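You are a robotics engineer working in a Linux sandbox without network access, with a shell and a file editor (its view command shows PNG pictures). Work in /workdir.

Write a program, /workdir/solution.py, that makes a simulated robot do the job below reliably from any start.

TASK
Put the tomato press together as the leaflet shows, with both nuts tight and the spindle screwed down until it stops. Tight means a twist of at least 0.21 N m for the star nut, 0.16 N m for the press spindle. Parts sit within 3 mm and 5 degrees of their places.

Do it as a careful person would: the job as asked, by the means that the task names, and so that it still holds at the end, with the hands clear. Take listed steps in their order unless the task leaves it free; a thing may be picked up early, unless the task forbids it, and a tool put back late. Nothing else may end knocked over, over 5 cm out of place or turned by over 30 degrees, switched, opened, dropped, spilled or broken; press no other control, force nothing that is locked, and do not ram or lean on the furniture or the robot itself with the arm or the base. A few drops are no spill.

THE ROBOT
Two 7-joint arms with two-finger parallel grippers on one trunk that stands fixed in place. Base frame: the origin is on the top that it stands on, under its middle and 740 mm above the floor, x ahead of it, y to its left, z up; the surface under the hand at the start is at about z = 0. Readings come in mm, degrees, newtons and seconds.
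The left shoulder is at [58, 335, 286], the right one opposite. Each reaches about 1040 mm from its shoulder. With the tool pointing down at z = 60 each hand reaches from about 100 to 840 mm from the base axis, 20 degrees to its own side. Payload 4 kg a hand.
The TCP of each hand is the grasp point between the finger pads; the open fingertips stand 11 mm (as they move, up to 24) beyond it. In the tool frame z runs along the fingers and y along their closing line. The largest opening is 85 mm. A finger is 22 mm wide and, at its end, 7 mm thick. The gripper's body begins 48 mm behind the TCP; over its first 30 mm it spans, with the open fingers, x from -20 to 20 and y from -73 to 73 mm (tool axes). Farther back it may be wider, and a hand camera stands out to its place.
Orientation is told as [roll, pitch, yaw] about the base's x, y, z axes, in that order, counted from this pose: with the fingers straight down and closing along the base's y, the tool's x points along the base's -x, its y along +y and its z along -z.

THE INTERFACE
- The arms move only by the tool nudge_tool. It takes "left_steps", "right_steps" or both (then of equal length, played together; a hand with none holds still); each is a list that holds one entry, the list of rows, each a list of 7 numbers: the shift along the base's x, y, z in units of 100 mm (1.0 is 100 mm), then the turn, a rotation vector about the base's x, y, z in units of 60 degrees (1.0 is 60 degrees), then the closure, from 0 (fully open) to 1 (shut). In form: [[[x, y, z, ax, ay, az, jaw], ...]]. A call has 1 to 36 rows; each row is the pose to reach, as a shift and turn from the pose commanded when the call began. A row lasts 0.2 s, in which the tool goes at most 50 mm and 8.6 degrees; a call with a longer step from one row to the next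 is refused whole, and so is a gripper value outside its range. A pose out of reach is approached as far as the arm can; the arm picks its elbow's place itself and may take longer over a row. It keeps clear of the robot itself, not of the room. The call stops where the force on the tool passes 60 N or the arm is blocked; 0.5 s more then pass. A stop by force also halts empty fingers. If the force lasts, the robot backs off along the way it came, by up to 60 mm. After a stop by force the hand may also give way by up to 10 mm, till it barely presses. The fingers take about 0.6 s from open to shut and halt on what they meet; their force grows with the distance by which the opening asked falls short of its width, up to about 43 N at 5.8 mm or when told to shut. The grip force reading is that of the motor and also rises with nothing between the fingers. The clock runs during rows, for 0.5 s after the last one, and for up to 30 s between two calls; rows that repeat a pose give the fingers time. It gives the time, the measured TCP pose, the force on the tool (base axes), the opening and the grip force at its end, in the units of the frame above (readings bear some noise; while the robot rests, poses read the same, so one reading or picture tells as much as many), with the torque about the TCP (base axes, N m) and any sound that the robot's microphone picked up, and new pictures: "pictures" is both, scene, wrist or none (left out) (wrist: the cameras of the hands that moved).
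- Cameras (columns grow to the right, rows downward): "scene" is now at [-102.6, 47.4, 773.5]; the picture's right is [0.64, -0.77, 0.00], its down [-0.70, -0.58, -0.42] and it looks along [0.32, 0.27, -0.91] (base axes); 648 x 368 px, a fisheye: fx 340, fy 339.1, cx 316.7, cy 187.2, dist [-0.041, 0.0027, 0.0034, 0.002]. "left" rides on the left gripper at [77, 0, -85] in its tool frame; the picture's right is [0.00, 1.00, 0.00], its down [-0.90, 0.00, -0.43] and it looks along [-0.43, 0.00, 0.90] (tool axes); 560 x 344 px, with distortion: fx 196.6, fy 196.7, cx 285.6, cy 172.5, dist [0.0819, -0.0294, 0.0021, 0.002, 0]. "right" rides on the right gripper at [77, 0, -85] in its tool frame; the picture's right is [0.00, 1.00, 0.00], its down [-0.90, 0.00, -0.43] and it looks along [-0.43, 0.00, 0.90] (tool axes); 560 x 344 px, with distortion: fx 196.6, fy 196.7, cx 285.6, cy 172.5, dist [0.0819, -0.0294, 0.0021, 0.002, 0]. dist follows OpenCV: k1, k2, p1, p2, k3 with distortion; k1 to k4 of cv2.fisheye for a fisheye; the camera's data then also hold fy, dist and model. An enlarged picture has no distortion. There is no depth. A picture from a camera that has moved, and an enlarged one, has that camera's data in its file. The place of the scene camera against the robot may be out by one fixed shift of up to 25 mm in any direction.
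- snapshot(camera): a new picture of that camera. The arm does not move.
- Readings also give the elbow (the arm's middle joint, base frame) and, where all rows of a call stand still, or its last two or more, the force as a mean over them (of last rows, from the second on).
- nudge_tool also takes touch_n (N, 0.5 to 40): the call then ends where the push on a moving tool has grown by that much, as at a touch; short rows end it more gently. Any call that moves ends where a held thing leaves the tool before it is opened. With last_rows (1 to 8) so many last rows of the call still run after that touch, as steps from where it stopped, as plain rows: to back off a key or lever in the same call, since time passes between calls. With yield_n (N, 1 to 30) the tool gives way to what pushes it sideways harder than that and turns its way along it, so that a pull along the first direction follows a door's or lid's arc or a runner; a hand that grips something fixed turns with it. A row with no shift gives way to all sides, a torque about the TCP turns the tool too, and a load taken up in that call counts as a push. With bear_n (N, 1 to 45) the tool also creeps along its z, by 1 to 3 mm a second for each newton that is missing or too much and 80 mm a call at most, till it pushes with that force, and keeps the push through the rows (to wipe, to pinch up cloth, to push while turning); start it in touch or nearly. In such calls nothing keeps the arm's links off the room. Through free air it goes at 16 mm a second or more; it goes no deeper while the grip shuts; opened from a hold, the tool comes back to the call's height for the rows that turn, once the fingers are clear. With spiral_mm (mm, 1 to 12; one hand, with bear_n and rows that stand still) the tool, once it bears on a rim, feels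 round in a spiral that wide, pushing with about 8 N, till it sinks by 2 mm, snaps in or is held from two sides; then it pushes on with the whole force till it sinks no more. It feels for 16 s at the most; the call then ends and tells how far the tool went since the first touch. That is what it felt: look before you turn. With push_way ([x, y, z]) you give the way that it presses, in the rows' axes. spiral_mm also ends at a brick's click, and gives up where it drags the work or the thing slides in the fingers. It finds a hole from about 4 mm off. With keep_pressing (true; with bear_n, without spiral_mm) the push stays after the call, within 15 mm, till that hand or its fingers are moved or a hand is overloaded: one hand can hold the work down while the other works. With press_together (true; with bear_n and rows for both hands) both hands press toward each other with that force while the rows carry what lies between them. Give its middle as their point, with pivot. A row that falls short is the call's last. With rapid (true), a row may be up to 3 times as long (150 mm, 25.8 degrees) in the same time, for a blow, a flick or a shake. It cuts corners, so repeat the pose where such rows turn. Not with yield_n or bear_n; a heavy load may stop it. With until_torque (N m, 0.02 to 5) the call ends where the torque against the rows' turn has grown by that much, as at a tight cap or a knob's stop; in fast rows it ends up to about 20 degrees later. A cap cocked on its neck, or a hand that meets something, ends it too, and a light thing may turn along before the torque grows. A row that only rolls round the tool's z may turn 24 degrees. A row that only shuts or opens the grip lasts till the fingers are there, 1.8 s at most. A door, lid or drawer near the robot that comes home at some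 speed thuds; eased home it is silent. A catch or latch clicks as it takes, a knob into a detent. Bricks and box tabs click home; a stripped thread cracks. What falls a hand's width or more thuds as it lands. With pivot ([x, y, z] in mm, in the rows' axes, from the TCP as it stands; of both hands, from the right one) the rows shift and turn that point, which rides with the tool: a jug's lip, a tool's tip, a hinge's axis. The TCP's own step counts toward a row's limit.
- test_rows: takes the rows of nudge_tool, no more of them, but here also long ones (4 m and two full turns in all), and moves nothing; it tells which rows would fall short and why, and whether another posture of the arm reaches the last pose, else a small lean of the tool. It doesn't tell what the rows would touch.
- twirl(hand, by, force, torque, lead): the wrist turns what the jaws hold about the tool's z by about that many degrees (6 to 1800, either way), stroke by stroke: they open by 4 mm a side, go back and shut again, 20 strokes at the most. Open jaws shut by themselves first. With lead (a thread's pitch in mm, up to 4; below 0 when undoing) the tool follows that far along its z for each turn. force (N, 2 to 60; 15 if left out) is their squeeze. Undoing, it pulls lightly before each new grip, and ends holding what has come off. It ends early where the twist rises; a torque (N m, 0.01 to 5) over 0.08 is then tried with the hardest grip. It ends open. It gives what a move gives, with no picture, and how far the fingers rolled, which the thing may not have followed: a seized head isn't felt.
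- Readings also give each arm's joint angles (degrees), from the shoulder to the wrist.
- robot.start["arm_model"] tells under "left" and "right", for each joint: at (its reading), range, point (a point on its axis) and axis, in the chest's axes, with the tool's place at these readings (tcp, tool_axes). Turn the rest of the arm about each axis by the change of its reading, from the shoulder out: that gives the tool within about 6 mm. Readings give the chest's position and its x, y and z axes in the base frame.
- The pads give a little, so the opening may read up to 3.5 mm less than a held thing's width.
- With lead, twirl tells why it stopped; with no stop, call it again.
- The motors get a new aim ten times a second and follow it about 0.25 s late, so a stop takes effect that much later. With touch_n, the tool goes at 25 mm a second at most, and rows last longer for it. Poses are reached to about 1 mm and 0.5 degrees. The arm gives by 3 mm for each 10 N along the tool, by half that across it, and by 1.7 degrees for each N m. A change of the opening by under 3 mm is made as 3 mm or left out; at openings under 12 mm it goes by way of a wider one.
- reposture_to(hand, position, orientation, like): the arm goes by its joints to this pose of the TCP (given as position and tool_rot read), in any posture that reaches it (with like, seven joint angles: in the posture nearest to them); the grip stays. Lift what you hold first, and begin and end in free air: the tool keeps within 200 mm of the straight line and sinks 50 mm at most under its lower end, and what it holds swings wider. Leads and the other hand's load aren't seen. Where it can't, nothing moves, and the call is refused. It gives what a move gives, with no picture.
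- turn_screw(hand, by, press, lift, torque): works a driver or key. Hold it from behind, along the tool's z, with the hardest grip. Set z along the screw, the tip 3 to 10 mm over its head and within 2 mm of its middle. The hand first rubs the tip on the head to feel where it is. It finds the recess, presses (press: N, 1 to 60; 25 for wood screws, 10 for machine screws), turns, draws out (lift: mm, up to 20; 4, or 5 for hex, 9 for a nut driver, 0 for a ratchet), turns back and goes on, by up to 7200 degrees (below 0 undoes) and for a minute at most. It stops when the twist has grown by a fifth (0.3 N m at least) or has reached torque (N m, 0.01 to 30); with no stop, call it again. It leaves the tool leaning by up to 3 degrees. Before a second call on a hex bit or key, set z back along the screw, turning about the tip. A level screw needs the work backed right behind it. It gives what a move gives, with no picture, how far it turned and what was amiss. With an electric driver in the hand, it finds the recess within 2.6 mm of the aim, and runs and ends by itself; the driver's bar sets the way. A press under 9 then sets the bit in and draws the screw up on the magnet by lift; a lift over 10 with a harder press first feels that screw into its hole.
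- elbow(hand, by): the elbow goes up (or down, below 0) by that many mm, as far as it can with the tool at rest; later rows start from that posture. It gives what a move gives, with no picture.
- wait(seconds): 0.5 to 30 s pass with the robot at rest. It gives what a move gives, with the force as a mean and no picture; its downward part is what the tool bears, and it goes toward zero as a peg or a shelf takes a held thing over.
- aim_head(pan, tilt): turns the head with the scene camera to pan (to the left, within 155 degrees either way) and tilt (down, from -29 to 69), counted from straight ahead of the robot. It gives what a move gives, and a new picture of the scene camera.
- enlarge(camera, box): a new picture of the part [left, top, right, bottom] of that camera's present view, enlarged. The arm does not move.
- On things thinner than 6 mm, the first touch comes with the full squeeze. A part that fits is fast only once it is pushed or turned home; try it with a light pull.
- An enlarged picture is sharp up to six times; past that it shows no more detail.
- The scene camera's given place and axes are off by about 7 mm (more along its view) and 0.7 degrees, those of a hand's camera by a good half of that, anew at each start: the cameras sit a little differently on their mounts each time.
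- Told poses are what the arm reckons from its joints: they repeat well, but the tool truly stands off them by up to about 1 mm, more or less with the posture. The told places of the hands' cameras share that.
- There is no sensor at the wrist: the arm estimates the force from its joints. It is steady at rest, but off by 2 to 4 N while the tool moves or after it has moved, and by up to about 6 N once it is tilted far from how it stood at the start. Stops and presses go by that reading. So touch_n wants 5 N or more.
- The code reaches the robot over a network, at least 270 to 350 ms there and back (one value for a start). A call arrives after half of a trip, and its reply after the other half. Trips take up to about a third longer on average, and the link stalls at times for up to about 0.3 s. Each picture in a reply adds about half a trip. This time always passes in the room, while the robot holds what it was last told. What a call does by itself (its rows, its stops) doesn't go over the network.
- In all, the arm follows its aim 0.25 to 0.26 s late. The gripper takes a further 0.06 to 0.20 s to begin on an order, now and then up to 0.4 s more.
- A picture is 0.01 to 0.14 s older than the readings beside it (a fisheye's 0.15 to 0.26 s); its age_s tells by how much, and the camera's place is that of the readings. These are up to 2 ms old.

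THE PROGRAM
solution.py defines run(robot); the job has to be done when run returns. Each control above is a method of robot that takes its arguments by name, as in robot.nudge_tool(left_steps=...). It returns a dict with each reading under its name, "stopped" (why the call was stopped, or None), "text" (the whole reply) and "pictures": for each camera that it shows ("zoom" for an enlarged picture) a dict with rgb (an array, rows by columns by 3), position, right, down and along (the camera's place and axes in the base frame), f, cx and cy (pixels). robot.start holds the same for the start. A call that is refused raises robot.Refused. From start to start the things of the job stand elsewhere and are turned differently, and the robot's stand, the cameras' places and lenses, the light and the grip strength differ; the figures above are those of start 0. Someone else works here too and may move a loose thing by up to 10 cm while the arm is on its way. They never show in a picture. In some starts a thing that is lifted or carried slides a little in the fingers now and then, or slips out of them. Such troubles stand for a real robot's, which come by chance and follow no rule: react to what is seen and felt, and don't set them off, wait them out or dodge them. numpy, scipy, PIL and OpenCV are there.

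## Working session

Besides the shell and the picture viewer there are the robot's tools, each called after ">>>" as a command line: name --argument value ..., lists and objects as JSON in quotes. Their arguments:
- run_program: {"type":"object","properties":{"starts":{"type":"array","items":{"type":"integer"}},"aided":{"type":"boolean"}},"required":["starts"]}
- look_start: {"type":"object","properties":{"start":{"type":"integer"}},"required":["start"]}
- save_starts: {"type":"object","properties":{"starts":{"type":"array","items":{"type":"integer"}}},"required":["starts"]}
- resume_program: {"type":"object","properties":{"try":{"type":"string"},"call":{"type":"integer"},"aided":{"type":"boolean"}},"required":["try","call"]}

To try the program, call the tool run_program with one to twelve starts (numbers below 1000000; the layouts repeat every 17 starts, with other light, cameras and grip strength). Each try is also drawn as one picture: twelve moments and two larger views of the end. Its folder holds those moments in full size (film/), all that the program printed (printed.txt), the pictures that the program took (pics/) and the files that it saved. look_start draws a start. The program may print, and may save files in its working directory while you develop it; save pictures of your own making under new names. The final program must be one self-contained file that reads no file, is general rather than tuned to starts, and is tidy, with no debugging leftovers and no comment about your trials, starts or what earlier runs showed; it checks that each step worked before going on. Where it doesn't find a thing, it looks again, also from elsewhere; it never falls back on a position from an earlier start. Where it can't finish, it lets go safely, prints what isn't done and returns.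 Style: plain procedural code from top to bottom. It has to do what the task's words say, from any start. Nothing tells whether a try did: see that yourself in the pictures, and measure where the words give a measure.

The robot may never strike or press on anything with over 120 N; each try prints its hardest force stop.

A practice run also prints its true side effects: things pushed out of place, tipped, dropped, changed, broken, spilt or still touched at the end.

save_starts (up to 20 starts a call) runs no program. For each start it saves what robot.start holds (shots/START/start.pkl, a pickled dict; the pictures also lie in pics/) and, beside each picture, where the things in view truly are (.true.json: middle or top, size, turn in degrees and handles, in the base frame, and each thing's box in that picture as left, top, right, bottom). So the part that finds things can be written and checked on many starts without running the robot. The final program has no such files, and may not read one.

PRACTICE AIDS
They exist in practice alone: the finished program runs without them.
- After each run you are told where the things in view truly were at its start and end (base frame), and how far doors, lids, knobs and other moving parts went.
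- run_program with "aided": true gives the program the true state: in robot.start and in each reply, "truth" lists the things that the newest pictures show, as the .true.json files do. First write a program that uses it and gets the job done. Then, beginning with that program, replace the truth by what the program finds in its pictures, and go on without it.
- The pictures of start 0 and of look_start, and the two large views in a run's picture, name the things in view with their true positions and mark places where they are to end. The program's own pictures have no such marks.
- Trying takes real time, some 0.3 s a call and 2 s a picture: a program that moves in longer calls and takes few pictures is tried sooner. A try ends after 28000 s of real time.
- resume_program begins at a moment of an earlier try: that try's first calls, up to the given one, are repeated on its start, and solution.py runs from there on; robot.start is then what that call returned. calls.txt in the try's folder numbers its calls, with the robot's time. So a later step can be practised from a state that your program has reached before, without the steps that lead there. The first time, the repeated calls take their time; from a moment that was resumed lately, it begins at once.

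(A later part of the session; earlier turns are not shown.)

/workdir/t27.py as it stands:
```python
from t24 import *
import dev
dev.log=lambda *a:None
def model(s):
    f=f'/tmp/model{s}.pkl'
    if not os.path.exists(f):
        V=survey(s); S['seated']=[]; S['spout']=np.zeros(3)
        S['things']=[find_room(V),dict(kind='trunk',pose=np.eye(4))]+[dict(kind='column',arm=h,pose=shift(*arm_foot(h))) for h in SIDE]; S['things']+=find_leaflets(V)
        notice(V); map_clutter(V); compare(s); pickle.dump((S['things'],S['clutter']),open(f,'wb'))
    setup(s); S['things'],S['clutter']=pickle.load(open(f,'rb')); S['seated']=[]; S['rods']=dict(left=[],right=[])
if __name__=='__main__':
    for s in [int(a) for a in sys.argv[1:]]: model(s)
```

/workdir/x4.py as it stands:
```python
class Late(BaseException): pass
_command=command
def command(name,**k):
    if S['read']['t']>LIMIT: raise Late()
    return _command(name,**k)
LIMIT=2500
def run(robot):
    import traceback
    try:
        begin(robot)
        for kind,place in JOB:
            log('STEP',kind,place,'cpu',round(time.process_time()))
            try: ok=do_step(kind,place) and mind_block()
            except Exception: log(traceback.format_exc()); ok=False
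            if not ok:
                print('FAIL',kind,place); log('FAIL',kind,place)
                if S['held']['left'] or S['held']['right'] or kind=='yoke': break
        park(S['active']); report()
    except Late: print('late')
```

```bash
cd /workdir && cat src/k_job.py && cat src/f_move.py
```

```text
# ---------------------------------------------------------------- the job

PATIENCE = 5000.0  # seconds, after which the job is given up
LOOKOUT_HEIGHT = 430.0
# for each hand, the lookouts round its arm's foot: bearing, distance and the fingers' lean
LOOKOUTS = dict(right=[(-5, 380, -20), (35, 380, -10), (72, 380, -5)],
                left=[(88, 430, -25), (70, 260, 0), (48, 430, -25), (8, 380, -15), (-35, 360, -5), (-62, 300, 5)])
PARKED = dict(right=(-30, 270), left=(60, 330))
JOB = [('plate', 0), ('block', 0)] + [('stave', n) for n in range(10)] + [('hoop', 0), ('yoke', 0), ('nut', 0), ('nut', 1), ('spindle', 0)]


def lookout(hand, bearing, reach, tilt=0):
    return from_polar(hand, [[bearing, reach, LOOKOUT_HEIGHT, 0, tilt, 0]])[0]


def park(hand):
    travel(hand, lookout(hand, *PARKED[hand]))
    note_rest(hand)


def use(hand):
    """Get the other arm out of this one's way."""
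    if S['active'] != hand:
        park(S['active'])
        S['active'] = hand


def survey():
    """Views of the whole table from both hands."""
    views = []
    for hand in ('right', 'left'):
        aim_jaws(hand, 0)
        for spot in LOOKOUTS[hand]:
            if travel(hand, lookout(hand, *spot)):
                views.append(look(hand))
        if hand == 'right':
            park(hand)
    return views


def begin(robot):
    """Learn where the cameras sit, raise the hands, and find the room and all that is on the table."""
    S.update(robot=robot, read=robot.start, arm=robot.start['arm_model'], chest=np.array(robot.start['chest position']),
             held=dict(left=None, right=None), jaw=dict(left=0.0, right=0.0), rods=dict(left=[], right=[]), active='left',
             seated=[], dropped=[], fallen=set(), struck=False, shunned=[], table={}, spout=np.zeros(3), clutter=np.full((MAP_SIZE, MAP_SIZE), 99, np.float32))
    S['things'] = [dict(kind='trunk', pose=np.eye(4))] + [dict(kind='column', arm=hand, pose=shift(*arm_foot(hand))) for hand in SIDE]
    S['camera'] = {hand: inv(tool_pose(hand)) @ camera_pose(robot.start['pictures'][hand]) for hand in SIDE}
    for hand in SIDE:
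        S['camera'][hand] = true_camera(hand, robot.enlarge(camera=hand, box=[135, 150, 435, 334])['pictures']['zoom'])[0]
        aim_jaws(hand, 0)
        polar = to_polar(hand, tool_pose(hand))
        play(hand, line(tool_pose(hand), from_polar(hand, [[polar[0], min(polar[1], 400), LOOKOUT_HEIGHT, *polar[3:]]])[0]))
    views = survey()
    learn_table_tone(views)
    for view in views:
        sort_colours(view)
    S['things'].append(find_room(views))
    S['things'] += find_leaflets(views)
    notice(views)
    map_clutter(views)


def has_new(kind, before):
    return any(all(thing is not old for old in before) for thing in loose(kind))


def fell_into_place(hand, kind, place, seat):
    """Whether a part that fell at this place has ended on its seat."""
    if kind in THREADS or not things('base') or np.linalg.norm(apply(inv(press_pose() @ seat), place[None])[0, :2]) > 70:
        return False
    if not go_to_see(hand, (press_pose() @ seat)[:3, 3], 280, []) or not locate_press(hand, seat):
        return False
    thing = dict(kind=kind, pose=press_pose() @ seat)
    for other in loose(kind):
        if np.linalg.norm(middle_of(other) - middle_of(thing)) < 60:
            forget(other)
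    _, support, astray = inspect(hand, thing)
    if support > 0.72 and not astray:
        note_seated(thing, seat)
    return 'seat' in thing


def borne_out_again(hand, thing):
    """Whether a view from another side, if there is any to be had, bears out what seemed to be a fallen part."""
    tried, before = [unit(thing.pop('seen_from') - middle_of(thing))], dict(thing)
    while len(tried) < 4 and go_to_see(hand, middle_of(thing), 285, tried):
        view = look(hand, box_round(thing, 70))
        sort_colours(view)
        if tried[-1] @ tried[0] < 0.97 and settle(thing, [view], 6) and thing['support'] > 0.52:
            return True
        thing.update(before)
    log('   ghost', thing['kind'], middle_of(thing), len(tried))  #dev
    return len(tried) == 1


def confirm_fallen(hand):
    for thing in loose(*TOPPLED):
        if 'seen_from' in thing and not borne_out_again(hand, thing):
            forget(thing)


def hunt(hand, kind, place):
    """Look for a part that fell near this place, from several sides."""
    before, place, tried = loose(kind), place * [1, 1, 0], []
    for far, margin in ((320, 130), (320, 130), (320, 200), (420, 330)):
        if go_to_see(hand, place, far, tried):
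            notice([look(hand, place + grid([-margin, margin], [-margin, margin], [0, 60]))], fallen=kind)
            confirm_fallen(hand)
            if has_new(kind, before) or not lacking(kind):
                return


def search(kind, fallen):
    """Look over the table again, in more detail, till another thing of this kind shows; it may have fallen over."""
    before = loose(kind)
    for thing in before:
        thing.update(blur=9.0, doubted=True)
    for hand in SIDE:
        for spot in sorted(LOOKOUTS[hand], key=lambda spot: distance(lookout(hand, *spot), tool_pose(hand))):
            use(hand)
            aim_jaws(hand, 0)
            if travel(hand, lookout(hand, *spot)):
                whole = look(hand)
                quarters = [look(hand, ground(whole, corner + grid([0, 230], [0, 135]))) for corner in grid([70, 260], [10, 110])]
                notice([whole] + quarters)
                for view in quarters if fallen and not has_new(kind, before) else []:
                    notice([view], fallen=kind)
                confirm_fallen(hand)
                if has_new(kind, before):
                    return


def better_hand(thing, task):
    """The hand to try first: the right one for what the trunk shields from the left, the mounting one for what is ready for it."""
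    x, y, _ = middle_of(thing)
    return 'right' if x < 90 and y < 0 and not thing.get('placed') else task['fitter'] if right_way_up(thing) else 'left'


def choose(kind, task):
    """The plan for the handiest thing of this kind: first one that has fallen, then one that stands, then the nearest."""
    order = sorted(loose(kind), key=lambda thing: (not thing.get('fallen'), not right_way_up(thing),
                                                   np.linalg.norm(middle_of(thing)[:2] - arm_foot('left')) - 10 * middle_of(thing)[2]))
    choices = [(better_hand(thing, task), thing) for thing in order]
    choices += [(OTHER_HAND[hand], thing) for hand, thing in choices]
    plans = (planner(hand, thing, task) for planner in (plan_move, plan_clearing, plan_drag) for hand, thing in choices)
    return next(filter(None, plans), None)


def carry_out(plan):
    """Make the planned move with a part. Returns whether that has mounted it."""
    use(plan['hand'])
    plan = approach(plan)
    if plan and plan['aim'] == DRAGGING:
        drag(plan)
    elif plan and pick(plan):
        if not plan['aim'] and mount(plan):
            return True
        set_down(plan)
    return False


def bring_within_reach(margin, lengths):
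    """Slide the press a little if a post stands where no hand could turn its nut, or only just."""
    for _ in range(3):
        S['shunned'] = []
        plan = things('base') and nut_costs(margin).max() > 99 and plan_shift(nut_costs(margin).argmax(), lengths)
        if not plan:
            return
        use(plan['hand'])
        shift_press(plan)


def do_step(kind, place):
    """Bring a part of this kind to its place in the press. Returns whether it sits there."""
    if kind in ('plate', 'yoke', 'nut'):
        bring_within_reach(0 if kind == 'nut' else 4, [20, 34, 46] + [64, 84, 120] * (kind != 'plate'))
    seats, setbacks = seats_for(kind, place), 0
    S['shunned'] = []
    for _ in range(40):
        if S['read']['t'] > PATIENCE:
            break
        while S['dropped']:
            hand, dropped, where = S['dropped'].pop()
            setbacks = 0
            if dropped == kind and fell_into_place(hand, kind, where, seats[0]):
                return True
            hunt(hand, dropped, where)
        confirm_fallen(S['active'])
        task = make_task(kind, seats) if things('base') else None
        log(' task', task and task['fitter'], task and task['cost'])  #dev
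        plan = task and task['cost'] < 99 and choose(kind, task)
        if plan:
            if carry_out(plan):
                return True
            continue
        setbacks += 1
        if setbacks > (4 if loose(kind) else 2):
            break
        S['shunned'] = []
        if not task:
            search('base', False)
        elif task['cost'] < 99:
            search(kind, setbacks > 1 or kind in S['fallen'])
        else:
            hunt(S['active'], kind, (press_pose() @ seats[0])[:3, 3])
    return False


def mind_block():
    """After a fall on the press, see whether the thrust block is still on its pin and put it back if not. Returns whether all is well."""
    hand, tried = S['active'], []
    block = next((thing for thing in things('block') if 'seat' in thing and S['struck']), None)
    S['struck'] = False
    while block and len(tried) < 3 and go_to_see(hand, middle_of(block), 260, tried):
        _, support, astray = inspect(hand, block)
        if support > 0.5 and not astray:
            return True
    if not tried:
        return True
    S['seated'] = [thing for thing in S['seated'] if thing is not block]
    lose(hand, block, middle_of(block))
    return do_step('block', 0)


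def report():
    """Print what is left undone."""
    for kind in dict(JOB):
        seated = [thing for thing in S['seated'] if thing['kind'] == kind]
        if len(seated) < COUNTS[kind]:
            print('Not done: %s, %d of %d in the press.' % (kind, len(seated), COUNTS[kind]))
        if any(thing['slack'] for thing in seated):
            print('Not done: %s on its thread, but not surely tight.' % kind)


def run(robot):
    begin(robot)
    for kind, place in JOB:
        log('STEP', kind, place)  #dev
        if not do_step(kind, place) or not mind_block():
            break
    park(S['active'])
    report()


# ---------------------------------------------------------------- room to move

def bounds(thing):
    """The corners of the box round a thing, and the inverse of its pose."""
    if thing.get('bounds', [None])[0] is not thing['pose']:
        corners = apply(thing['pose'], SHAPES[thing['kind']]['corners']).astype(np.float32)
        thing['bounds'] = thing['pose'], corners.min(0), corners.max(0), inv(thing['pose']).astype(np.float32)
    return thing['bounds'][1:]


def room_at(points, skip=(), most=20):
    """How far points are from the nearest thing on the table, up to the most."""
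    flat = np.ascontiguousarray(points.reshape(-1, 3).T, np.float32)
    room = np.full(flat.shape[1], most, np.float32)
    low, high = flat.min(1) - most, flat.max(1) + most
    for thing in S['things']:
        first, last, back = bounds(thing)
        if (first > high).any() or (last < low).any() or thing.get('hand') or any(thing is other for other in skip):
            continue
        near = np.flatnonzero(((flat > first[:, None] - most) & (flat < last[:, None] + most)).all(0))
        local = back[:3, :3] @ flat[:, near] + back[:3, 3:]
        for solid in SHAPES[thing['kind']]['solids'] if len(near) else []:
            close = np.flatnonzero(((local > solid['box'][0] - most) & (local < solid['box'][1] + most)).all(0))
            apart = (solid['planes'][:, :3] @ local[:, close] - solid['planes'][:, 3:]).max(0)
            room[near[close]] = np.minimum(room[near[close]], apart)
    return room.reshape(points.shape[:-1])


def clutter_room(points):
    """How far points are from the low things of no known kind."""
    cells = (points[..., 1::-1] - CELLS[0, :2]) / 5
    return np.maximum(lookup(S['clutter'], cells), points[..., 2] - 25)


def from_rod(points, a, b):
    """How far points are from the straight line between a and b."""
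    along = (((points - a) * (b - a)).sum(-1) / np.square(b - a).sum(-1)).clip(0, 1)
    return np.linalg.norm(points - a - along[..., None] * (b - a), axis=-1)


def note_rest(hand):
    """Note where an arm's links are while it waits."""
    tool, places, _ = forward(hand, joints(hand)[None])
    S['rods'][hand] = [(places[0, 1], places[0, 3], 55), (places[0, 3], places[0, 5], 55), (places[0, 5], tool[0, :3, 3], 90)]


def room_from_robot(points, hand):
    """How far points are from the other arm, where it last came to rest."""
    rods = S['rods'][OTHER_HAND[hand]]
    flat = np.ascontiguousarray(points.reshape(-1, 3).T)
    low, high = flat.min(1) - 130, flat.max(1) + 130
    return np.min([np.full(points.shape[:-1], 99.0)]
                  + [from_rod(points, a, b) - radius for a, b, radius in rods
                     if (np.maximum(a, b) > low).all() and (np.minimum(a, b) < high).all()], 0)


def hand_room(hand, poses, opening, skip=()):
    """The least room around the hand at each of these poses."""
    points, needs = hand_points(int(round(opening)))
    points = apply(poses, points)
    room = np.minimum(room_at(points, skip, 23), clutter_room(points))
    room = np.minimum(room, room_from_robot(points[:, ::3], hand).min(1)[:, None]) - needs
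    return np.minimum(room.min(1), np.where(needs > 0, points[..., 2] + 2, 99).min(1))


@functools.cache
def thing_points(kind):
    return skin(SHAPES[kind]['solids'], 9)


def load_room(hand, thing, poses, skip=()):
    """The least room around a carried thing at each of these poses of it."""
    points = apply(poses, thing_points(thing['kind']))
    return np.minimum(room_at(points, [thing, *skip]), room_from_robot(points, hand)).min(1)


def arm_room(hand, places):
    """The least room around the arm's links, for a stack of joint places."""
    parts = span(0, 1, 0.125)[:, None]
    links = [places[:, None, a] + parts * (places[:, None, b] - places[:, None, a]) for a, b in ((1, 3), (3, 5), (5, 6))]
    points = np.concatenate(links, 1)
    own = [thing for thing in S['things'] if thing.get('arm') == hand]
    room = np.minimum(np.minimum(room_at(points, own, 80), points[..., 2]), room_from_robot(points, hand))
    column = from_rod(links[2], np.r_[arm_foot(hand), 0], np.r_[arm_foot(hand), 300]) - 47
    return np.minimum(room.min(1), column.min(1)) - 50


# ---------------------------------------------------------------- travel

SAFE_HEIGHT = 128.0  # above all that may stand loose on the table
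SAG = 36.0  # how much lower than thought a load may hang while it isn't known how it sits in the hand


def to_polar(hand, poses):
    """Bearing and distance from the arm's foot, height, the fingers' lean (two parts) and the roll about them."""
    out = poses[..., :2, 3] - arm_foot(hand)
    bearing = heading(out)
    local = Rotation.from_rotvec(-bearing[..., None] * Z, degrees=True).as_matrix() @ poses[..., :3, :3]
    swing = unit(np.cross(-Z, local[..., 2])) * np.degrees(np.arccos(-local[..., 2, 2:].clip(-1, 1)))
    upright = Rotation.from_rotvec(-swing, degrees=True).as_matrix() @ local
    return np.stack([bearing, np.linalg.norm(out, axis=-1), poses[..., 2, 3], swing[..., 0], swing[..., 1],
                     heading(upright[..., 0])], -1)


def from_polar(hand, polar):
    """The poses for a stack of such figures; at no roll the camera is on the outer side."""
    polar = np.array(polar, float)
    turns = [polar[:, :1] * Z, polar[:, 3:6] * [1, 1, 0], (polar[:, 5:] + 180) * Z]
    bearing, swing, roll = (Rotation.from_rotvec(t, degrees=True).as_matrix() for t in turns)
    poses = np.tile(np.eye(4), (len(polar), 1, 1))
    poses[:, :3, :3] = bearing @ swing @ roll @ DOWN[:3, :3]
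    poses[:, :3, 3] = np.r_[arm_foot(hand), 0] + bearing[:, :, 0] * polar[:, 1:2] + polar[:, 2:3] * Z
    return poses


def postures(hand, poses):
    """Elbow-up joint angles for these poses, and what each costs; a pose out of reach costs 999."""
    polar = to_polar(hand, poses)
    q = np.tile([0.0, 30, 0, 90, 0, 60, 0], (len(poses), 1))
    q[:, 0], q[:, 6] = -SIDE[hand] * polar[:, 0], -SIDE[hand] * polar[:, 5].clip(-150, 150)
    q, miss, places = solve(hand, poses, q, 14)
    limits = np.array(S['arm'][hand]['range'], float)
    limits[5, 0] = 0
    spare = np.minimum(q - limits[:, 0], limits[:, 1] - q)
    room = arm_room(hand, places)
    cost = np.maximum(0, 1 - spare / [20, 20, 100, 30, 60, 20, 25]).sum(1) + np.maximum(0, 1 - room / 25)
    return q, np.where((miss < 0.5) & (spare > [4, 4, 4, 2.2, 4, 4, 4]).all(1) & (room > 4), cost, 999)


def links_are_clear(hand, places):
    """Whether the arm's links have room all through these postures; they need less if they start with little."""
    room = arm_room(hand, places)
    return room.min() > min(room[0] - 8, 0)


def follows(hand, poses, q):
    """The joint angles after these poses if the arm can follow them from q, else None."""
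    q, trail = q[None], [forward(hand, q[None])[1][0]]
    for pose in poses:
        q, miss, places = solve(hand, pose, q, 4)
        if miss[0] > 1.5:
            return None
        trail.append(places[0])
    return q[0] if links_are_clear(hand, np.array(trail)) else None


def way_room(hand, poses):
    """The least room around the hand and its load at each pose."""
    room = np.minimum(hand_room(hand, poses, max(gap(hand), 85 * (1 - S['jaw'][hand]))), poses[:, 2, 3] - 20)
    thing = S['held'][hand]
    if thing:
        carried = shift(0, 0, -thing['sag']) @ poses @ thing['grip']
        room = np.min([room, load_room(hand, thing, carried), apply(carried, SHAPES[thing['kind']]['corners'])[..., 2].min(1)], 0)
    return room


def is_clear(hand, poses, growth=0.25):
    """Whether the hand has room on this way; it needs less near the ends if it is tight there."""
    room = way_room(hand, poses)
    needs = [min(room[end], 6) - 2 + growth * (distance(poses, poses[end]) + angle(poses, poses[end])) for end in (0, -1)]
    return (room >= np.minimum(np.minimum(*needs), 16)).all()


def lowest(hand, tool):
    """The height of the lowest point of the hand and its load."""
    low, thing = apply(tool, hand_points(int(round(gap(hand))))[0])[:, 2].min(), S['held'][hand]
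    return min(low, apply(tool @ thing['grip'], SHAPES[thing['kind']]['corners'])[:, 2].min() - thing['sag']) if thing else low


def eased(fine):
    """Rows along these closely spaced poses that start and end gently."""
    length = np.r_[0, np.cumsum(np.maximum(distance(fine[:-1], fine[1:]) / 43, angle(fine[:-1], fine[1:]) / 7.2))]
    steps = np.r_[0.4, np.ones(max(0, int(np.ceil(length[-1] - 1.25)))), 0.6, 0.25]
    index = np.interp(np.cumsum(steps) / steps.sum() * length[-1], length, np.arange(len(fine)))
    return list(fine[np.round(index).astype(int)]) if length[-1] > 0.005 else []


def polar_way(hand, first, last):
    """Rows round the arm's foot, from one set of polar figures to another."""
    return eased(from_polar(hand, first + span(0, 1, 0.002)[:, None] * (last - first)))


def way_up(hand, pose, q, height):
    """The end of a straight way up from this pose, with nothing lower than the height, and the joint angles there; or None."""
    rise = height - lowest(hand, pose)
    if rise <= 0:
        return pose, q
    outward, back = unit(pose[:3, 3] * [1, 1, 0] - np.r_[arm_foot(hand), 0]), -pose[:3, 2] * [1, 1, 0]
    across = np.cross(Z, outward)
    for aside in (0 * X, back, -0.5 * outward, 0.5 * outward, 0.6 * across, -0.6 * across, 2 * back, -1.2 * outward, 1.2 * outward):
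        top = shift(*rise * (Z + aside)) @ pose
        poses = np.array([pose] + line(pose, top, 20))
        angles = follows(hand, poses, q)
        if angles is not None and is_clear(hand, poses, 0):
            return top, angles
    return None


def way_by_rows(hand, start, goal, q, like, heights):
    """The shortest clear way round the arm's foot, at one of the heights, that ends near a posture; or None."""
    first, last = to_polar(hand, start), to_polar(hand, goal)
    last[5] += 360 * np.round((first[5] - SIDE[hand] * (like[6] - q[6]) - last[5]) / 360)
    for height in heights:
        stops = [first] + [np.r_[end[:2], height, end[3:]] for end in (first, last) if height] + [last]
        poses = [pose for a, b in zip(stops[:-1], stops[1:]) for pose in polar_way(hand, a, b)]
        if is_clear(hand, np.array([start] + poses + [goal])):
            angles = follows(hand, poses, q)
            if angles is not None and np.abs(angles - like)[[1, 3, 5]].max() < 8 and np.abs(angles - like).max() < 40:
                return poses
    return None


def way_by_joints(hand, start, goal):
    """Postures that lead from one to another, if need be by way of a raised or a folded arm; or None."""
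    stops = [[None] + [np.r_[-SIDE[hand] * to_polar(hand, forward(hand, q[None])[0][0])[0], middle, q[6]]
                       for middle in ([-2, 0, 84, 0, 88], [-24, 0, 112, 0, 92])] for q in (start, goal)]
    ways = [[q for q in (start, first, last, goal) if q is not None] for first in stops[0] for last in stops[1]]
    for way in sorted(ways, key=lambda way: np.abs(np.diff(way, axis=0)).max(1).sum()):
        legs = list(zip(way[:-1], way[1:]))
        tools, places, _ = forward(hand, np.vstack([np.linspace(a, b, 2 + int(np.abs(b - a).max() / 3)) for a, b in legs]))
        if is_clear(hand, tools) and links_are_clear(hand, places):
            return [q for a, b in legs for q in np.linspace(a, b, 2 + int(np.abs(b - a)[:6].max() / 60))[1:]]
    return None


def reposture(hand, q):
    """Move the arm by its joints. Returns whether it got there."""
    pose = forward(hand, q[None])[0][0]
    orientation = Rotation.from_matrix(pose[:3, :3] @ DOWN[:3, :3]).as_euler('xyz', degrees=True)
    return not command('reposture_to', hand=hand, position=pose[:3, 3].tolist(), orientation=orientation.tolist(), like=q.tolist())


def straight(a, b):
    return eased(np.array([a] + line(a, b, 1, 0.2)))


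def travel(hand, goal, like=None):
    """Take the hand to the goal through free air, to end near a posture. Returns whether it got there."""
    if arm_room(hand, forward(hand, joints(hand)[None])[1])[0] < 0:
        command('elbow', hand=hand, by=60)
        log('  elbow', joints(hand), arm_room(hand, forward(hand, joints(hand)[None])[1]), S['read']['text'][:150])  #dev
    start = tool_pose(hand)
    like = postures(hand, goal[None])[0][0] if like is None else like
    poses = way_by_rows(hand, start, goal, joints(hand), like, [None])
    if poses is None:
        up, down = way_up(hand, start, joints(hand), SAFE_HEIGHT), way_up(hand, goal, like, SAFE_HEIGHT)
        if not up:
            draw_back(hand)
        if not up or not down:
            log('  no way', 'up' if not up else 'down', to_polar(hand, start), to_polar(hand, goal))  #dev
            return False
        top = max(up[0][2, 3], down[0][2, 3])
        across = way_by_rows(hand, up[0], down[0], up[1], down[1], [None, top] + [z for z in (200, 270, 350, 430) if z > top + 20])
        if across is None:
            stops = way_by_joints(hand, up[1], down[1])
            log('  by joints', stops and len(stops), joints(hand).round(), like.round())  #dev
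            if not stops or play(hand, straight(start, up[0])) or not all(reposture(hand, q) for q in stops):
                return False
            poses = straight(tool_pose(hand), goal)
        else:
            poses = straight(start, up[0]) + across + straight(down[0], goal)
    return not play(hand, poses) and distance(tool_pose(hand), goal) < 6


def go_over(hand, tool, height, back=0.0):
    """Travel to above this pose of the tool, drawn back along the fingers, with nothing lower than the height."""
    near = tool @ shift(0, 0, -back)
    q = follows(hand, line(tool, near), postures(hand, tool[None])[0][0])
    top = q is not None and way_up(hand, near, q, height)
    return bool(top) and travel(hand, *top)
```

```bash
cd /workdir && cat src/j_handle.py
```

```text
# ---------------------------------------------------------------- taking and setting down

def box_round(thing, margin):
    low, high, _ = bounds(thing)
    return grid(*zip(low - margin * (X + Y), high + margin * (X + Y)))


def go_to_see(hand, place, far, tried):
    """Take the empty hand to where its camera sees this place from about so far, and not from the sides tried, to which that is added.

    Returns whether it got there.
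    """
    bearing = to_polar(hand, shift(*place) @ DOWN)[0]
    tools = from_polar(hand, grid(bearing + span(-60, 60, 12), span(220, 700, 40), place[2] + far + [-90, -20, 50], [0],
                                  span(-36, 24, 12), span(-110, 110, 55)))
    cameras = tools @ S['camera'][hand]
    local, sides = apply(inv(cameras), place[None])[:, 0], unit(cameras[:, :3, 3] - place)
    costs = np.square((unit(local) - unit(Z - 0.15 * Y)) / 0.3).sum(1) + np.square((np.linalg.norm(local, axis=1) - far) / 90)
    costs += 8 * np.abs(sides[:, 2] - 0.96) + sum(4 * np.exp((sides @ side - 1) / 0.04) for side in tried)
    costs += 2 * roll_costs(hand, tool_pose(hand), tools)
    best = np.argsort(costs)[:1200]
    best = best[hand_room(hand, tools[best], 0) > 15]
    costs[best] += postures(hand, tools[best])[1] if len(best) else 0
    tall, spots = blocks_of(things('trunk', 'column', 'leaflet')), place + ring(25, 10, 4)
    clear = (n for n in sorted(best, key=lambda n: costs[n])
             if costs[n] < 12 and not any(hidden(solids, pose, cameras[n, :3, 3], spots).any() for solids, pose in tall))
    aim_jaws(hand, 0)
    for _, n in zip(range(8), clear):
        if travel(hand, tools[n]):
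            tried.append(sides[n])
            return True
    return False


def examine(hand, thing, margin):
    """Look at a thing and at what is around it. Returns whether it is still there."""
    view = look(hand, box_round(thing, margin))
    notice([view], thing, thing['kind'] if thing.get('fallen') or thing['kind'] in S['fallen'] else None)
    if known(thing) and thing['kind'] in {'stave', *S['fallen']} and thing['support'] < 0.8:
        try_propped(thing, view)
    return known(thing)


def feel(hand, goal, newtons=8, via=None):
    """Go slowly to the goal, or till the hand meets something. Returns how far short it ended."""
    start = tool_pose(hand)
    play(hand, line(start, goal, 5) if via is None else line(start, via, 5, 3) + line(via, goal, 5), touch_n=newtons)
    log('  feel', (S['read']['stopped'] or '')[:17], (tool_pose(hand) - goal)[:3, 3], force(hand))  #dev
    return distance(tool_pose(hand), goal)


def draw_back(hand, length=APPROACH):
    play(hand, line(tool_pose(hand), tool_pose(hand) @ shift(0, 0, -length), 20))


def approach(plan):
    """Look at a thing from above and from near by, and end with the hand before it. Returns the plan as it is then, or None."""
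    hand, thing = plan['hand'], plan['thing']
    for height, margin in ((SAFE_HEIGHT, 110), (0, 20), (0, None)):
        tool = thing['pose'] @ plan['grip']['pose']
        near = tool @ shift(0, 0, -APPROACH)
        aim_jaws(hand, plan['grip']['opening'])
        if (distance(tool_pose(hand), near) > 6 or angle(tool_pose(hand), near) > 6) and not go_over(hand, tool, height, APPROACH):
            S['shunned'].append(tool)
            return None
        if margin:
            if not examine(hand, thing, margin):
                return None
            plan = plan_move(hand, thing, plan['task']) or plan['aim'] == DRAGGING and plan_drag(hand, thing, plan['task'])
            if not plan:
                return None
    return plan


def drag(plan):
    """Draw a stave over the table under the fingertips, or push another part before them."""
    hand, thing = plan['hand'], plan['thing']
    tool = thing['pose'] @ plan['grip']['pose']
    log(' drag', middle_of(thing), plan['slide'], 'lean', lean(tool), 'open', plan['grip']['opening'], check(thing))  #dev
    if feel(hand, shift(0, 0, -1) @ tool, via=tool @ shift(0, 0, 6 - APPROACH)) < 4:
        start = tool_pose(hand)
        if thing['kind'] == 'stave':
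            play(hand, [start] * 4 + line(start, shift(*plan['slide']) @ start, 6), bear_n=9, push_way=[0, 0, -1])
        else:
            feel(hand, shift(*plan['slide'] + 4 * unit(plan['slide'])) @ start, 14)
            thing['fallen'] = True
        log('  dragged', (tool_pose(hand) - start)[:3, 3], force(hand), S['read']['stopped'])  #dev
        thing.update(pose=shift(*(tool_pose(hand) - start)[:2, 3]) @ thing['pose'], blur=3.0)
    S['shunned'].append(tool)
    draw_back(hand)
    examine(hand, thing, 80)


def pick(plan):
    """Grip a thing and lift it. Returns whether the hand holds it."""
    hand, thing, grip = plan['hand'], plan['thing'], plan['grip']
    tool, shifts = thing['pose'] @ grip['pose'], way_out(hand, thing, grip)
    log(' pick', thing['kind'], hand, middle_of(thing), 'aim', plan['aim'], 'lean', lean(tool), 'open', grip['opening'], check(thing))  #dev
    if feel(hand, tool, via=tool @ shift(0, 0, 6 - APPROACH)) < 3:
        set_jaws(hand, 0)
        log('  gap', gap(hand), force(hand), (tool_pose(hand) - tool)[:3, 3])  #dev
        if -5 < gap(hand) - grip['width'] < 3:
            thing.update(hand=hand, grip=inv(grip['hold']), width=gap(hand), gap=gap(hand), sag=0.0,
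                         origin=thing['pose'], fallen=False, doubted=False)
            S['held'][hand] = thing
            corners = [tool_pose(hand)] + [shift(*step) @ tool for step in shifts]
            play(hand, [pose for a, b in zip(corners[:-1], corners[1:]) for pose in line(a, b, 14)])
            log('  lifted', gap(hand), force(hand), S['read']['left_wrist_torque'])  #dev
            return still_held(hand)
        if gap(hand) < 2.5:
            lose(hand, thing)
        set_jaws(hand, max(grip['opening'], gap(hand) + 6))
    S['shunned'].append(tool)
    draw_back(hand)
    return False


def lose(hand, thing, place=None):
    """Note that a part has fallen near this place, or else near the hand, and has to be found anew."""
    log('  lost', thing['kind'], gap(hand))  #dev
    place = tool_pose(hand)[:3, 3] if place is None else place
    forget(thing)
    S['fallen'].add(thing['kind'])
    S['dropped'].append((hand, thing['kind'], place))
    S['struck'] |= any(np.linalg.norm((middle_of(base) - place)[:2]) < 110 + SHAPES[thing['kind']]['radius'] for base in things('base'))


def still_held(hand):
    """Whether the load is still between the fingers. If they have closed further, it may have slid a long way."""
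    thing = S['held'][hand]
    if thing and gap(hand) < 2.5:
        lose(hand, thing)
        S['held'][hand] = None
    elif thing and gap(hand) < thing['gap'] - 3:
        thing.update(gap=gap(hand), sag=SAG)
    return S['held'][hand] is not None


def fit_load(thing, view):
    """The pose of a thing that may have slid or turned between the pads, and how well the view bears it out."""
    kind, tool = thing['kind'], view['tool']
    shape, slides = LOBED.get(kind, SHAPES[kind]), grid(span(-12, 12, 1), [0], span(-8, 17, 1))
    pitches = dict(nut=[0], spindle=span(-18, 18, 3)).get(kind, span(-20, 20, 1 if shape['radius'] > 60 else 2))
    spins = dict(nut=span(-21, 21, 3), spindle=span(-28, 28, 7)).get(kind, span(-21, 21, 7) if kind == 'stave' and thing['width'] > 20 else [0])
    turns = grid(pitches, span(-6, 6, 3) if kind == 'spindle' else [0], spins)
    turned = [tool @ turn(Y, pitch) @ turn(X, roll) @ thing['grip'] @ turn(Z, spin) for pitch, roll, spin in turns]
    scores = np.array([edge_scores(shape, pose, slides @ tool[:3, :3].T, view, 1 / grain(view, tool[:3, 3]), 200)[0] for pose in turned])
    scores -= 0.004 * (np.linalg.norm(slides, axis=1) + np.linalg.norm(turns * [1, 1, kind not in LOBED], axis=1)[:, None])
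    best = {len(turned) // 2, *np.argsort(-scores.max(1))[:5 + len(turned) // 50]}
    guesses = [tool @ thing['grip']] + [shift(*tool[:3, :3] @ slides[scores[n].argmax()]) @ turned[n] for n in best]
    slack = [1, 0.4, 1] + [0 if kind == 'nut' else 1] * 3  # a nut is too short to show how it leans
    fits = [fit(shape, guess, [view], slack, reaches=(2, 1.4, 1.0, 0.6, 0.4), frame=inv(guess) @ tool) for guess in guesses]
    if kind in LOBED:
        fits = [(pose @ turn(Z, -heading((inv(guesses[0]) @ pose)[:, 0])), support) for pose, support in fits]
    poses = np.array([pose for pose, _ in fits])
    merits = [support for _, support in fits] - 0.008 * (angle(guesses[0], poses) + distance(guesses[0], poses))
    if kind == 'stave' and thing['width'] > 20:  # seen broadside, it hardly shows a small turn between the pads
        merits -= 0.03 * np.minimum(angle(guesses[0], poses), 4)
    if kind == 'stave':  # its pocket, right behind it, has much the same outline
        behind = (view['colour'] & (RED | TABLE) > 0) & (view['open'] > 0)
        merits -= [1.5 * np.r_[behind[covered(view, [(shape['solids'], pose)])], 0].mean() for pose in poses]
    best, support = fits[merits.argmax()]
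    # fits that are near each other and about as good are averaged
    weights = np.exp(merits / 0.1) * (angle(best, poses) < 3) * (distance(best, poses) < 5)
    mean = twist(np.average(np.c_[poses[:, :3, 3], np.radians(rotvec(best, poses))], 0, weights))
    return mean @ shift(*-best[:3, 3]) @ best, support


def check_load(hand):
    """See how the load sits between the fingers. Returns whether it is there."""
    if not still_held(hand):
        return False
    thing = S['held'][hand]
    corners = apply(thing['grip'], SHAPES[thing['kind']]['corners'])
    view = look(hand, apply(tool_pose(hand), np.vstack([corners + [x, 0, z] for x, z in grid([-13, 13], [-10, 18])])))
    sort_colours(view)
    pose, support = fit_load(thing, view)
    if support < 0.45:
        slid = fit_load(dict(thing, grip=inv(view['tool']) @ shift(0, 0, -0.7 * SAG) @ view['tool'] @ thing['grip']), view)
        pose, support = slid if slid[1] > 0.55 else (pose, support)
    change = inv(view['tool']) @ pose @ inv(thing['grip'])  #dev
    log('  load', thing['kind'], change[:3, 3], rotvec(np.eye(4), change), 'support', '%.2f' % support, check(dict(thing, pose=pose)))  #dev
    thing.update(dict(grip=inv(view['tool']) @ pose, sag=0.0) if support > 0.4 else dict(sag=SAG))
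    return True


def let_go(hand, spare):
    """Open the fingers by this much and draw them off the load."""
    thing = S['held'][hand]
    thing.update(pose=tool_pose(hand) @ thing['grip'], hand=None, blur=1.0)
    S['held'][hand] = None
    set_jaws(hand, max(thing['width'] + spare, gap(hand)))
    draw_back(hand)


def carry_over(hand, pose, height):
    """Carry the load to above this pose of it and see how it sits in the hand. Returns whether it got there."""
    tool = pose @ inv(S['held'][hand]['grip'])
    if go_over(hand, tool, height):
        return check_load(hand)
    if still_held(hand):
        S['shunned'].append(tool)
    return False


def lower(hand, pose):
    """Set the load down at this pose, if the way there is clear and the place is still free."""
    thing = S['held'][hand]
    if not carry_over(hand, pose, SAFE_HEIGHT):
        return
    notice([look(hand)])
    if (pose is thing['origin'] or load_room(hand, thing, pose[None])[0] > 5) and carry_over(hand, pose, 18):
        tool = pose @ inv(thing['grip'])
        play(hand, line(tool_pose(hand), shift(0, 0, 8) @ tool, 10), touch_n=12)
        feel(hand, shift(0, 0, -1.5) @ tool, 6)
        if still_held(hand):
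            let_go(hand, 12)
            thing.update(pose=pose, placed=pose is not thing['origin'], fallen=not right_way_up(dict(thing, pose=pose)) and thing['kind'] != 'stave')


def set_down(plan):
    """Put the load on a free place from which it can be taken better; or else back where it was, or else straight down."""
    hand, thing = plan['hand'], plan['thing']
    for attempt in range(6):
        if still_held(hand):
            grip = dict(plan['grip'], hold=inv(thing['grip']))
            task = plan['task'] if plan['aim'] and attempt < 3 else dict(plan['task'], costs=None)
            pose = best_spot(hand, thing, grip, tool_pose(hand), plan['aim'] or FINAL, task)[0] if things('base') else None
            lower(hand, thing['origin'] if pose is None or attempt == 5 else pose)
    if thing['pose'] is thing['origin']:
        S['shunned'] += [thing['origin'] @ plan['grip']['pose']] * 2
    if still_held(hand):
        feel(hand, shift(0, 0, -lowest(hand, tool_pose(hand)) - thing['sag']) @ tool_pose(hand))
        let_go(hand, 12)
        lose(hand, thing)


# ---------------------------------------------------------------- mounting

def press_top():
    return max(bounds(thing)[1][2] for thing in things('base') + S['seated'])


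def fit_base(pose, view):
    move_press(pose)
    return fit(SHAPES['base'], pose, [view], [3, 3, 1, 0, 0, 2], blocks_of(neighbours(things('base')[0])), (5, 3, 2, 1.2, 0.8, 0.6))


def locate_press(hand, seat):
    """Fit the base closely to a new picture that shows this seat, too. Returns whether it is about where it was thought."""
    base = things('base')[0]
    marks = np.vstack([ring(95, 32, 12), grid([-POST - 12, POST + 12], [0], [14, 112]), seat[:3, 3] + grid(*[[-20, 20]] * 3)])
    view, level = look(hand, apply(base['pose'], marks)), shift(0, 0, -base['pose'][2, 3]) @ base['pose']
    fits = [fit_base(level, view)]
    for yaw, reach in grid(span(-8, 8, 2), [15, 45]) if fits[0][1] < 0.7 else []:
        shifts, turned = grid(span(-reach, reach, 2.5), span(-reach, reach, 2.5), [0]), level @ turn(Z, yaw)
        scores = edge_scores(SHAPES['base'], turned, shifts, view, 2.5 / grain(view, level[:3, 3]), 300)[0]
        fits.append(fit_base(shift(*shifts[scores.argmax()]) @ turned, view))
    pose, support = max(fits, key=lambda each: each[1])
    log('  base', (pose - level)[:3, 3], rotvec(level, pose), pose[2, 3], 'support', '%.2f' % support, check(dict(base, pose=pose)))  #dev
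    if support < 0.55:
        move_press(level)
        notice([look(hand)], base)
        return False
    sort_colours(view)
    base['blur'] = 0.1
    move_press(spout_first(pose, [view]))
    return distance(pose, level) + 2 * angle(pose, level) < 15


def shift_press(plan):
    """Take the press by a post and slide it over the table."""
    hand, grip = plan['hand'], plan['grip']
    aim_jaws(hand, 40)
    for height in (press_top(), 0):
        if not go_over(hand, press_pose() @ grip['pose'], height, APPROACH) or not locate_press(hand, np.eye(4)):
            return
    tool = press_pose() @ grip['pose']
    log(' shift', plan['slide'], hand, lean(tool))  #dev
    if feel(hand, tool, via=tool @ shift(0, 0, 6 - APPROACH)) < 3:
        set_jaws(hand, 0)
        start = tool_pose(hand)
        log('  gap', gap(hand), force(hand))  #dev
        if 14 < gap(hand) < 32:  # the post, or the yoke's foot on it
            play(hand, line(start, shift(*plan['slide']) @ start, 4))
            log('  shifted', (tool_pose(hand) - start)[:3, 3], force(hand))  #dev
            move_press(shift(*(tool_pose(hand) - start)[:2, 3]) @ press_pose())
        set_jaws(hand, 40)
    draw_back(hand)
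    locate_press(hand, np.eye(4))


def off_seat(hand, seat):
    """How far the load is beside its seat, and how far above it."""
    x, y, z = (inv(press_pose()) @ tool_pose(hand) @ S['held'][hand]['grip'])[:3, 3] - seat[:3, 3]
    return np.hypot(x, y), z


def bring_over(hand, seat):
    """Carry the load to just above where it meets the press, by way of a look at both. Returns whether it is there."""
    thing = S['held'][hand]
    for _ in range(3):
        if not things('base') or not carry_over(hand, press_pose() @ seat, press_top() + 14):
            return False
        if locate_press(hand, seat):
            tool = press_pose() @ seat @ inv(thing['grip'])
            play(hand, line(tool_pose(hand), shift(0, 0, tool_pose(hand)[2, 3] - tool[2, 3]) @ tool, 10))
            return feel(hand, shift(0, 0, ENTRY[thing['kind']] + 7) @ tool) < 3
    return False


def push_home(hand, seat):
    """Lower the load onto its seat; if it catches, feel round for it or try a little aside. Returns whether it went in."""
    thing = S['held'][hand]
    kind, entry = thing['kind'], ENTRY[thing['kind']]
    caught = max(2.5, 0.4 * entry)
    for aside in np.vstack([np.zeros(3), ring(2, 0, 4)[[1, 3, 0, 2]]]):
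        if not check_load(hand) or not locate_press(hand, seat):
            return False
        tool = press_pose() @ seat @ shift(*aside) @ inv(thing['grip'])
        play(hand, line(tool_pose(hand), shift(0, 0, entry + 5) @ tool, 10))
        feel(hand, shift(0, 0, -12 if kind in THREADS else -6) @ tool)
        log('  seat height', np.array(off_seat(hand, seat)))  #dev
        # feeling round would swing a stave between the pads
        if still_held(hand) and off_seat(hand, seat)[1] > caught and kind != 'stave':
            play(hand, [tool_pose(hand)] * 3, bear_n=10, spiral_mm=4, push_way=[0, 0, -1])
            log('  spiral', S['read']['stopped'], (inv(press_pose()) @ tool_pose(hand) @ thing['grip'])[:3, 3] - seat[:3, 3])  #dev
        if still_held(hand) and off_seat(hand, seat)[1] > 2.5:
            feel(hand, shift(0, 0, -7 - off_seat(hand, seat)[1]) @ tool_pose(hand), 12)
        if not still_held(hand):
            return False
        beside, above = off_seat(hand, seat)
        if beside < 7 and -8 < above < caught:
            return True
        play(hand, line(tool_pose(hand), shift(0, 0, entry + 7 - above) @ tool_pose(hand), 8))
    return False


def tighten(hand, thing, seat):
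    """Screw down what is between the fingers. Returns whether it stopped, twice running, at the twist that makes it tight."""
    thread, stops = THREADS[thing['kind']], 0
    for _ in range(14):
        stopped = command('twirl', hand=hand, by=400, force=20, torque=thread['torque'], lead=thread['pitch']) or ''
        log('  twirl', S['read']['text'][S['read']['text'].find('fingers rolled'):], (inv(press_pose()) @ tool_pose(hand))[:3, 3] - seat[:3, 3] * [1, 1, 0], joints(hand), check(dict(thing, pose=press_pose() @ seat)))  #dev
        stops = stops + 1 if 'torque asked' in stopped else 0
        if stops == 2 or 'nothing' in stopped:
            break
        # the wrist strays over many strokes, so the open fingers go back to the thread's axis
        aim_jaws(hand, max(thing['width'] + 10, gap(hand)))
        start = wound_back(hand, thing['kind'], (press_pose() @ seat)[:3, 3])
        play(hand, polar_way(hand, to_polar(hand, tool_pose(hand)), to_polar(hand, start)))
    return stops == 2


def inspect(hand, thing):
    """Where a new picture shows a part that should be on its seat, how well it bears that out, and whether that is off the seat."""
    view = look(hand, box_round(dict(thing, pose=shift(0, 0, 8) @ thing['pose']), 25))
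    sort_colours(view)
    slack, options = [0.7, 0.7, 3, 1, 1, 1] if thing['kind'] in THREADS else [3, 3, 3, 2, 2, 2], dict(others=blocks_of(neighbours(thing)))
    fits = [fit_part(thing['kind'], shift(0, 0, up) @ thing['pose'], view, slack, np.eye(4), options) for up in (0, 5, 10, 16, 23)]
    pose, support = max(fits, key=lambda each: each[1] - 0.006 * distance(each[0], thing['pose']))
    off, tilt = middle_of(dict(thing, pose=pose)) - middle_of(thing), tilt_of(inv(thing['pose']) @ pose)
    log('  sits', off, tilt, 'support', '%.2f' % support, check(thing))  #dev
    return pose, support, support > 0.5 and (np.linalg.norm(off[:2]) > 4 or off[2] > 5.5 or tilt > 5)


def note_seated(thing, seat, slack=False):
    thing.update(seat=seat, slack=slack)
    S['seated'].append(thing)
    follow_base()


def mount(plan):
    """Put the load on its seat in the press. Returns whether it is there."""
    hand, thing = plan['hand'], plan['thing']
    kind, tight = thing['kind'], False
    seat, cost = best_seat(hand, thing, plan['grip'], tool_pose(hand), plan['task']['seats'])
    if cost > 99:
        return False
    if not bring_over(hand, seat) or not push_home(hand, seat):
        if S['held'][hand]:
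            S['dropped'].append((hand, kind, tool_pose(hand)[:3, 3]))  # another part may have fallen in its way
        return False
    if kind in THREADS:
        tight = tighten(hand, thing, seat)
        seat = shift(0, 0, THREADS[kind]['end'] - seat[2, 3]) @ seat
    let_go(hand, 8)
    if kind in THREADS:
        locate_press(hand, seat)
    thing['pose'] = press_pose() @ seat if things('base') else thing['pose']
    pose, support, astray = inspect(hand, thing)
    if support < 0.55 and not tight and go_to_see(hand, middle_of(thing), 250, []):
        pose, support, astray = max((pose, support, astray), inspect(hand, thing), key=lambda each: each[1])
    if tight or support > 0.42 and not astray:
        note_seated(thing, seat, kind in THREADS and (astray or not tight))
    elif astray:
        thing.update(pose=pose, fallen=True)
    else:
        lose(hand, thing)
    return 'seat' in thing
```

```bash
cd /workdir && grep -n "force(\|wrap(" src/*.py mock.py x4.py x6.py devrun.py | cut -c1-170; grep -n "load_room(\|draw_back(" src/*.py | cut -c1-200; grep -n "guesses\|bare" src/*.py | cut -c1-200; awk 'length>140 {print FILENAME": "FNR": "length}' src/*.py
```

```text
src/a_head.py:81:def wrap(degrees):
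src/d_arm.py:64:def force(hand):
src/j_handle.py:50:    log('  feel', (S['read']['stopped'] or '')[:17], (tool_pose(hand) - goal)[:3, 3], force(hand))  #dev
src/j_handle.py:89:        log('  dragged', (tool_pose(hand) - start)[:3, 3], force(hand), S['read']['stopped'])  #dev
src/j_handle.py:103:        log('  gap', gap(hand), force(hand), (tool_pose(hand) - tool)[:3, 3])  #dev
src/j_handle.py:110:            log('  lifted', gap(hand), force(hand), S['read']['left_wrist_torque'])  #dev
src/j_handle.py:285:        log('  gap', gap(hand), force(hand))  #dev
src/j_handle.py:288:            log('  shifted', (tool_pose(hand) - start)[:3, 3], force(hand))  #dev
src/f_move.py:73:def load_room(hand, thing, poses, skip=()):
src/f_move.py:155:        room = np.min([room, load_room(hand, thing, carried), apply(carried, SHAPES[thing['kind']]['corners'])[..., 2].min(1)], 0)
src/f_move.py:250:            draw_back(hand)
src/i_plan.py:144:    tight = min(load_room(hand, thing, pose[None])[0], 0) - 1.0
src/i_plan.py:149:        if (load_room(hand, thing, poses).min() > tight and hand_room(hand, poses @ grip['pose'], grip['width'], [thing]).min() > 0
src/i_plan.py:241:        batch = batch[on_table(corners, 25).all(1) & (clutter_room(corners).min(1) > 12) & (load_room(hand, thing, poses[batch]) > 12)]
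src/i_plan.py:303:    room = load_room(hand, thing, paths.reshape(-1, 4, 4)).reshape(len(slides), -1)
src/j_handle.py:54:def draw_back(hand, length=APPROACH):
src/j_handle.py:92:    draw_back(hand)
src/j_handle.py:116:    draw_back(hand)
src/j_handle.py:195:    draw_back(hand)
src/j_handle.py:214:    if (pose is thing['origin'] or load_room(hand, thing, pose[None])[0] > 5) and carry_over(hand, pose, 18):
src/j_handle.py:291:    draw_back(hand)
src/e_parts.py:137:# the tilts at which a part may come to rest on the bare table after a fall
src/h_find.py:165:    """The nearest pose in which a part rests on the bare table, with its middle at the same place in the view."""
src/h_find.py:189:            red, bare = (lookup(np.uint8(view['colour'] == colour), pixels)[shown].sum() for colour in (RED, TABLE))
src/h_find.py:190:            S['spout'] = S['spout'] - side * pose[:3, 1] * (float(red) - bare) / max(grain(view, spots[0]), 1)
src/h_find.py:224:    shown, own, bare = colours_seen(thing, view)
src/h_find.py:226:    log('   fit', kind, middle_of(thing), 'tilt %.1f blur %.2f support %.2f shown %.2f own %.2f bare %.2f' % (tilt_of(pose), thing['blur'], support, shown, own, bare))  #dev
src/h_find.py:248:def guesses(kind, rests, propped, rest_of):
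src/h_find.py:273:    poses, scores = guesses(kind, [resting(kind, turn(X, tilt), support) for tilt, support in RESTS.get(kind, [(0, 0)])], [], rest_of)
src/h_find.py:317:    poses, scores = guesses(kind, [resting(kind, rest) for rest in rests],
src/h_find.py:393:        shown, own, bare = colours_seen(thing, view)
src/h_find.py:395:        doubt = (blur < 0.8 * thing['blur'] or bare > 0.15 or own < 0.6) and not (thing['kind'] == 'base' and S['seated'])
src/h_find.py:399:        borne_out = bare < 0.6 and (settle(thing, [view], np.clip(3 * thing['blur'], 3, 9)) or thing['support'] > 0.7 + bare / 3)
src/h_find.py:402:            if blur < 2.5 or bare > 0.6:
src/h_find.py:403:                log('   gone', thing['kind'], middle_of(thing), 'shown %.2f own %.2f bare %.2f' % (shown, own, bare))  #dev
src/h_find.py:405:                unsure += [thing] * int(bare < 0.45 and thing is not wanted)
src/h_find.py:436:    strange, bare = np.zeros((2, len(CELLS)), bool)
src/h_find.py:440:        bare |= at_cells(view, (view['colour'] == TABLE) & view['open'])
src/h_find.py:441:    clutter = cv2.morphologyEx((strange & ~bare).reshape(MAP_SIZE, -1).astype(np.uint8), cv2.MORPH_OPEN, np.ones((3, 3), np.uint8))
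src/j_handle.py:152:    guesses = [tool @ thing['grip']] + [shift(*tool[:3, :3] @ slides[scores[n].argmax()]) @ turned[n] for n in best]
src/j_handle.py:154:    fits = [fit(shape, guess, [view], slack, reaches=(2, 1.4, 1.0, 0.6, 0.4), frame=inv(guess) @ tool) for guess in guesses]
src/j_handle.py:156:        fits = [(pose @ turn(Z, -heading((inv(guesses[0]) @ pose)[:, 0])), support) for pose, support in fits]
src/j_handle.py:158:    merits = [support for _, support in fits] - 0.008 * (angle(guesses[0], poses) + distance(guesses[0], poses))
src/j_handle.py:160:        merits -= 0.03 * np.minimum(angle(guesses[0], poses), 4)
src/e_parts.py: 78: 145
src/e_parts.py: 94: 142
src/e_parts.py: 147: 145
src/h_find.py: 142: 142
src/h_find.py: 226: 173
src/h_find.py: 249: 141
src/i_plan.py: 43: 148
src/i_plan.py: 60: 151
src/i_plan.py: 110: 159
src/i_plan.py: 130: 142
src/i_plan.py: 180: 151
src/i_plan.py: 291: 150
src/i_plan.py: 333: 141
src/j_handle.py: 146: 144
src/j_handle.py: 220: 149
src/j_handle.py: 346: 222
src/k_job.py: 47: 159
```

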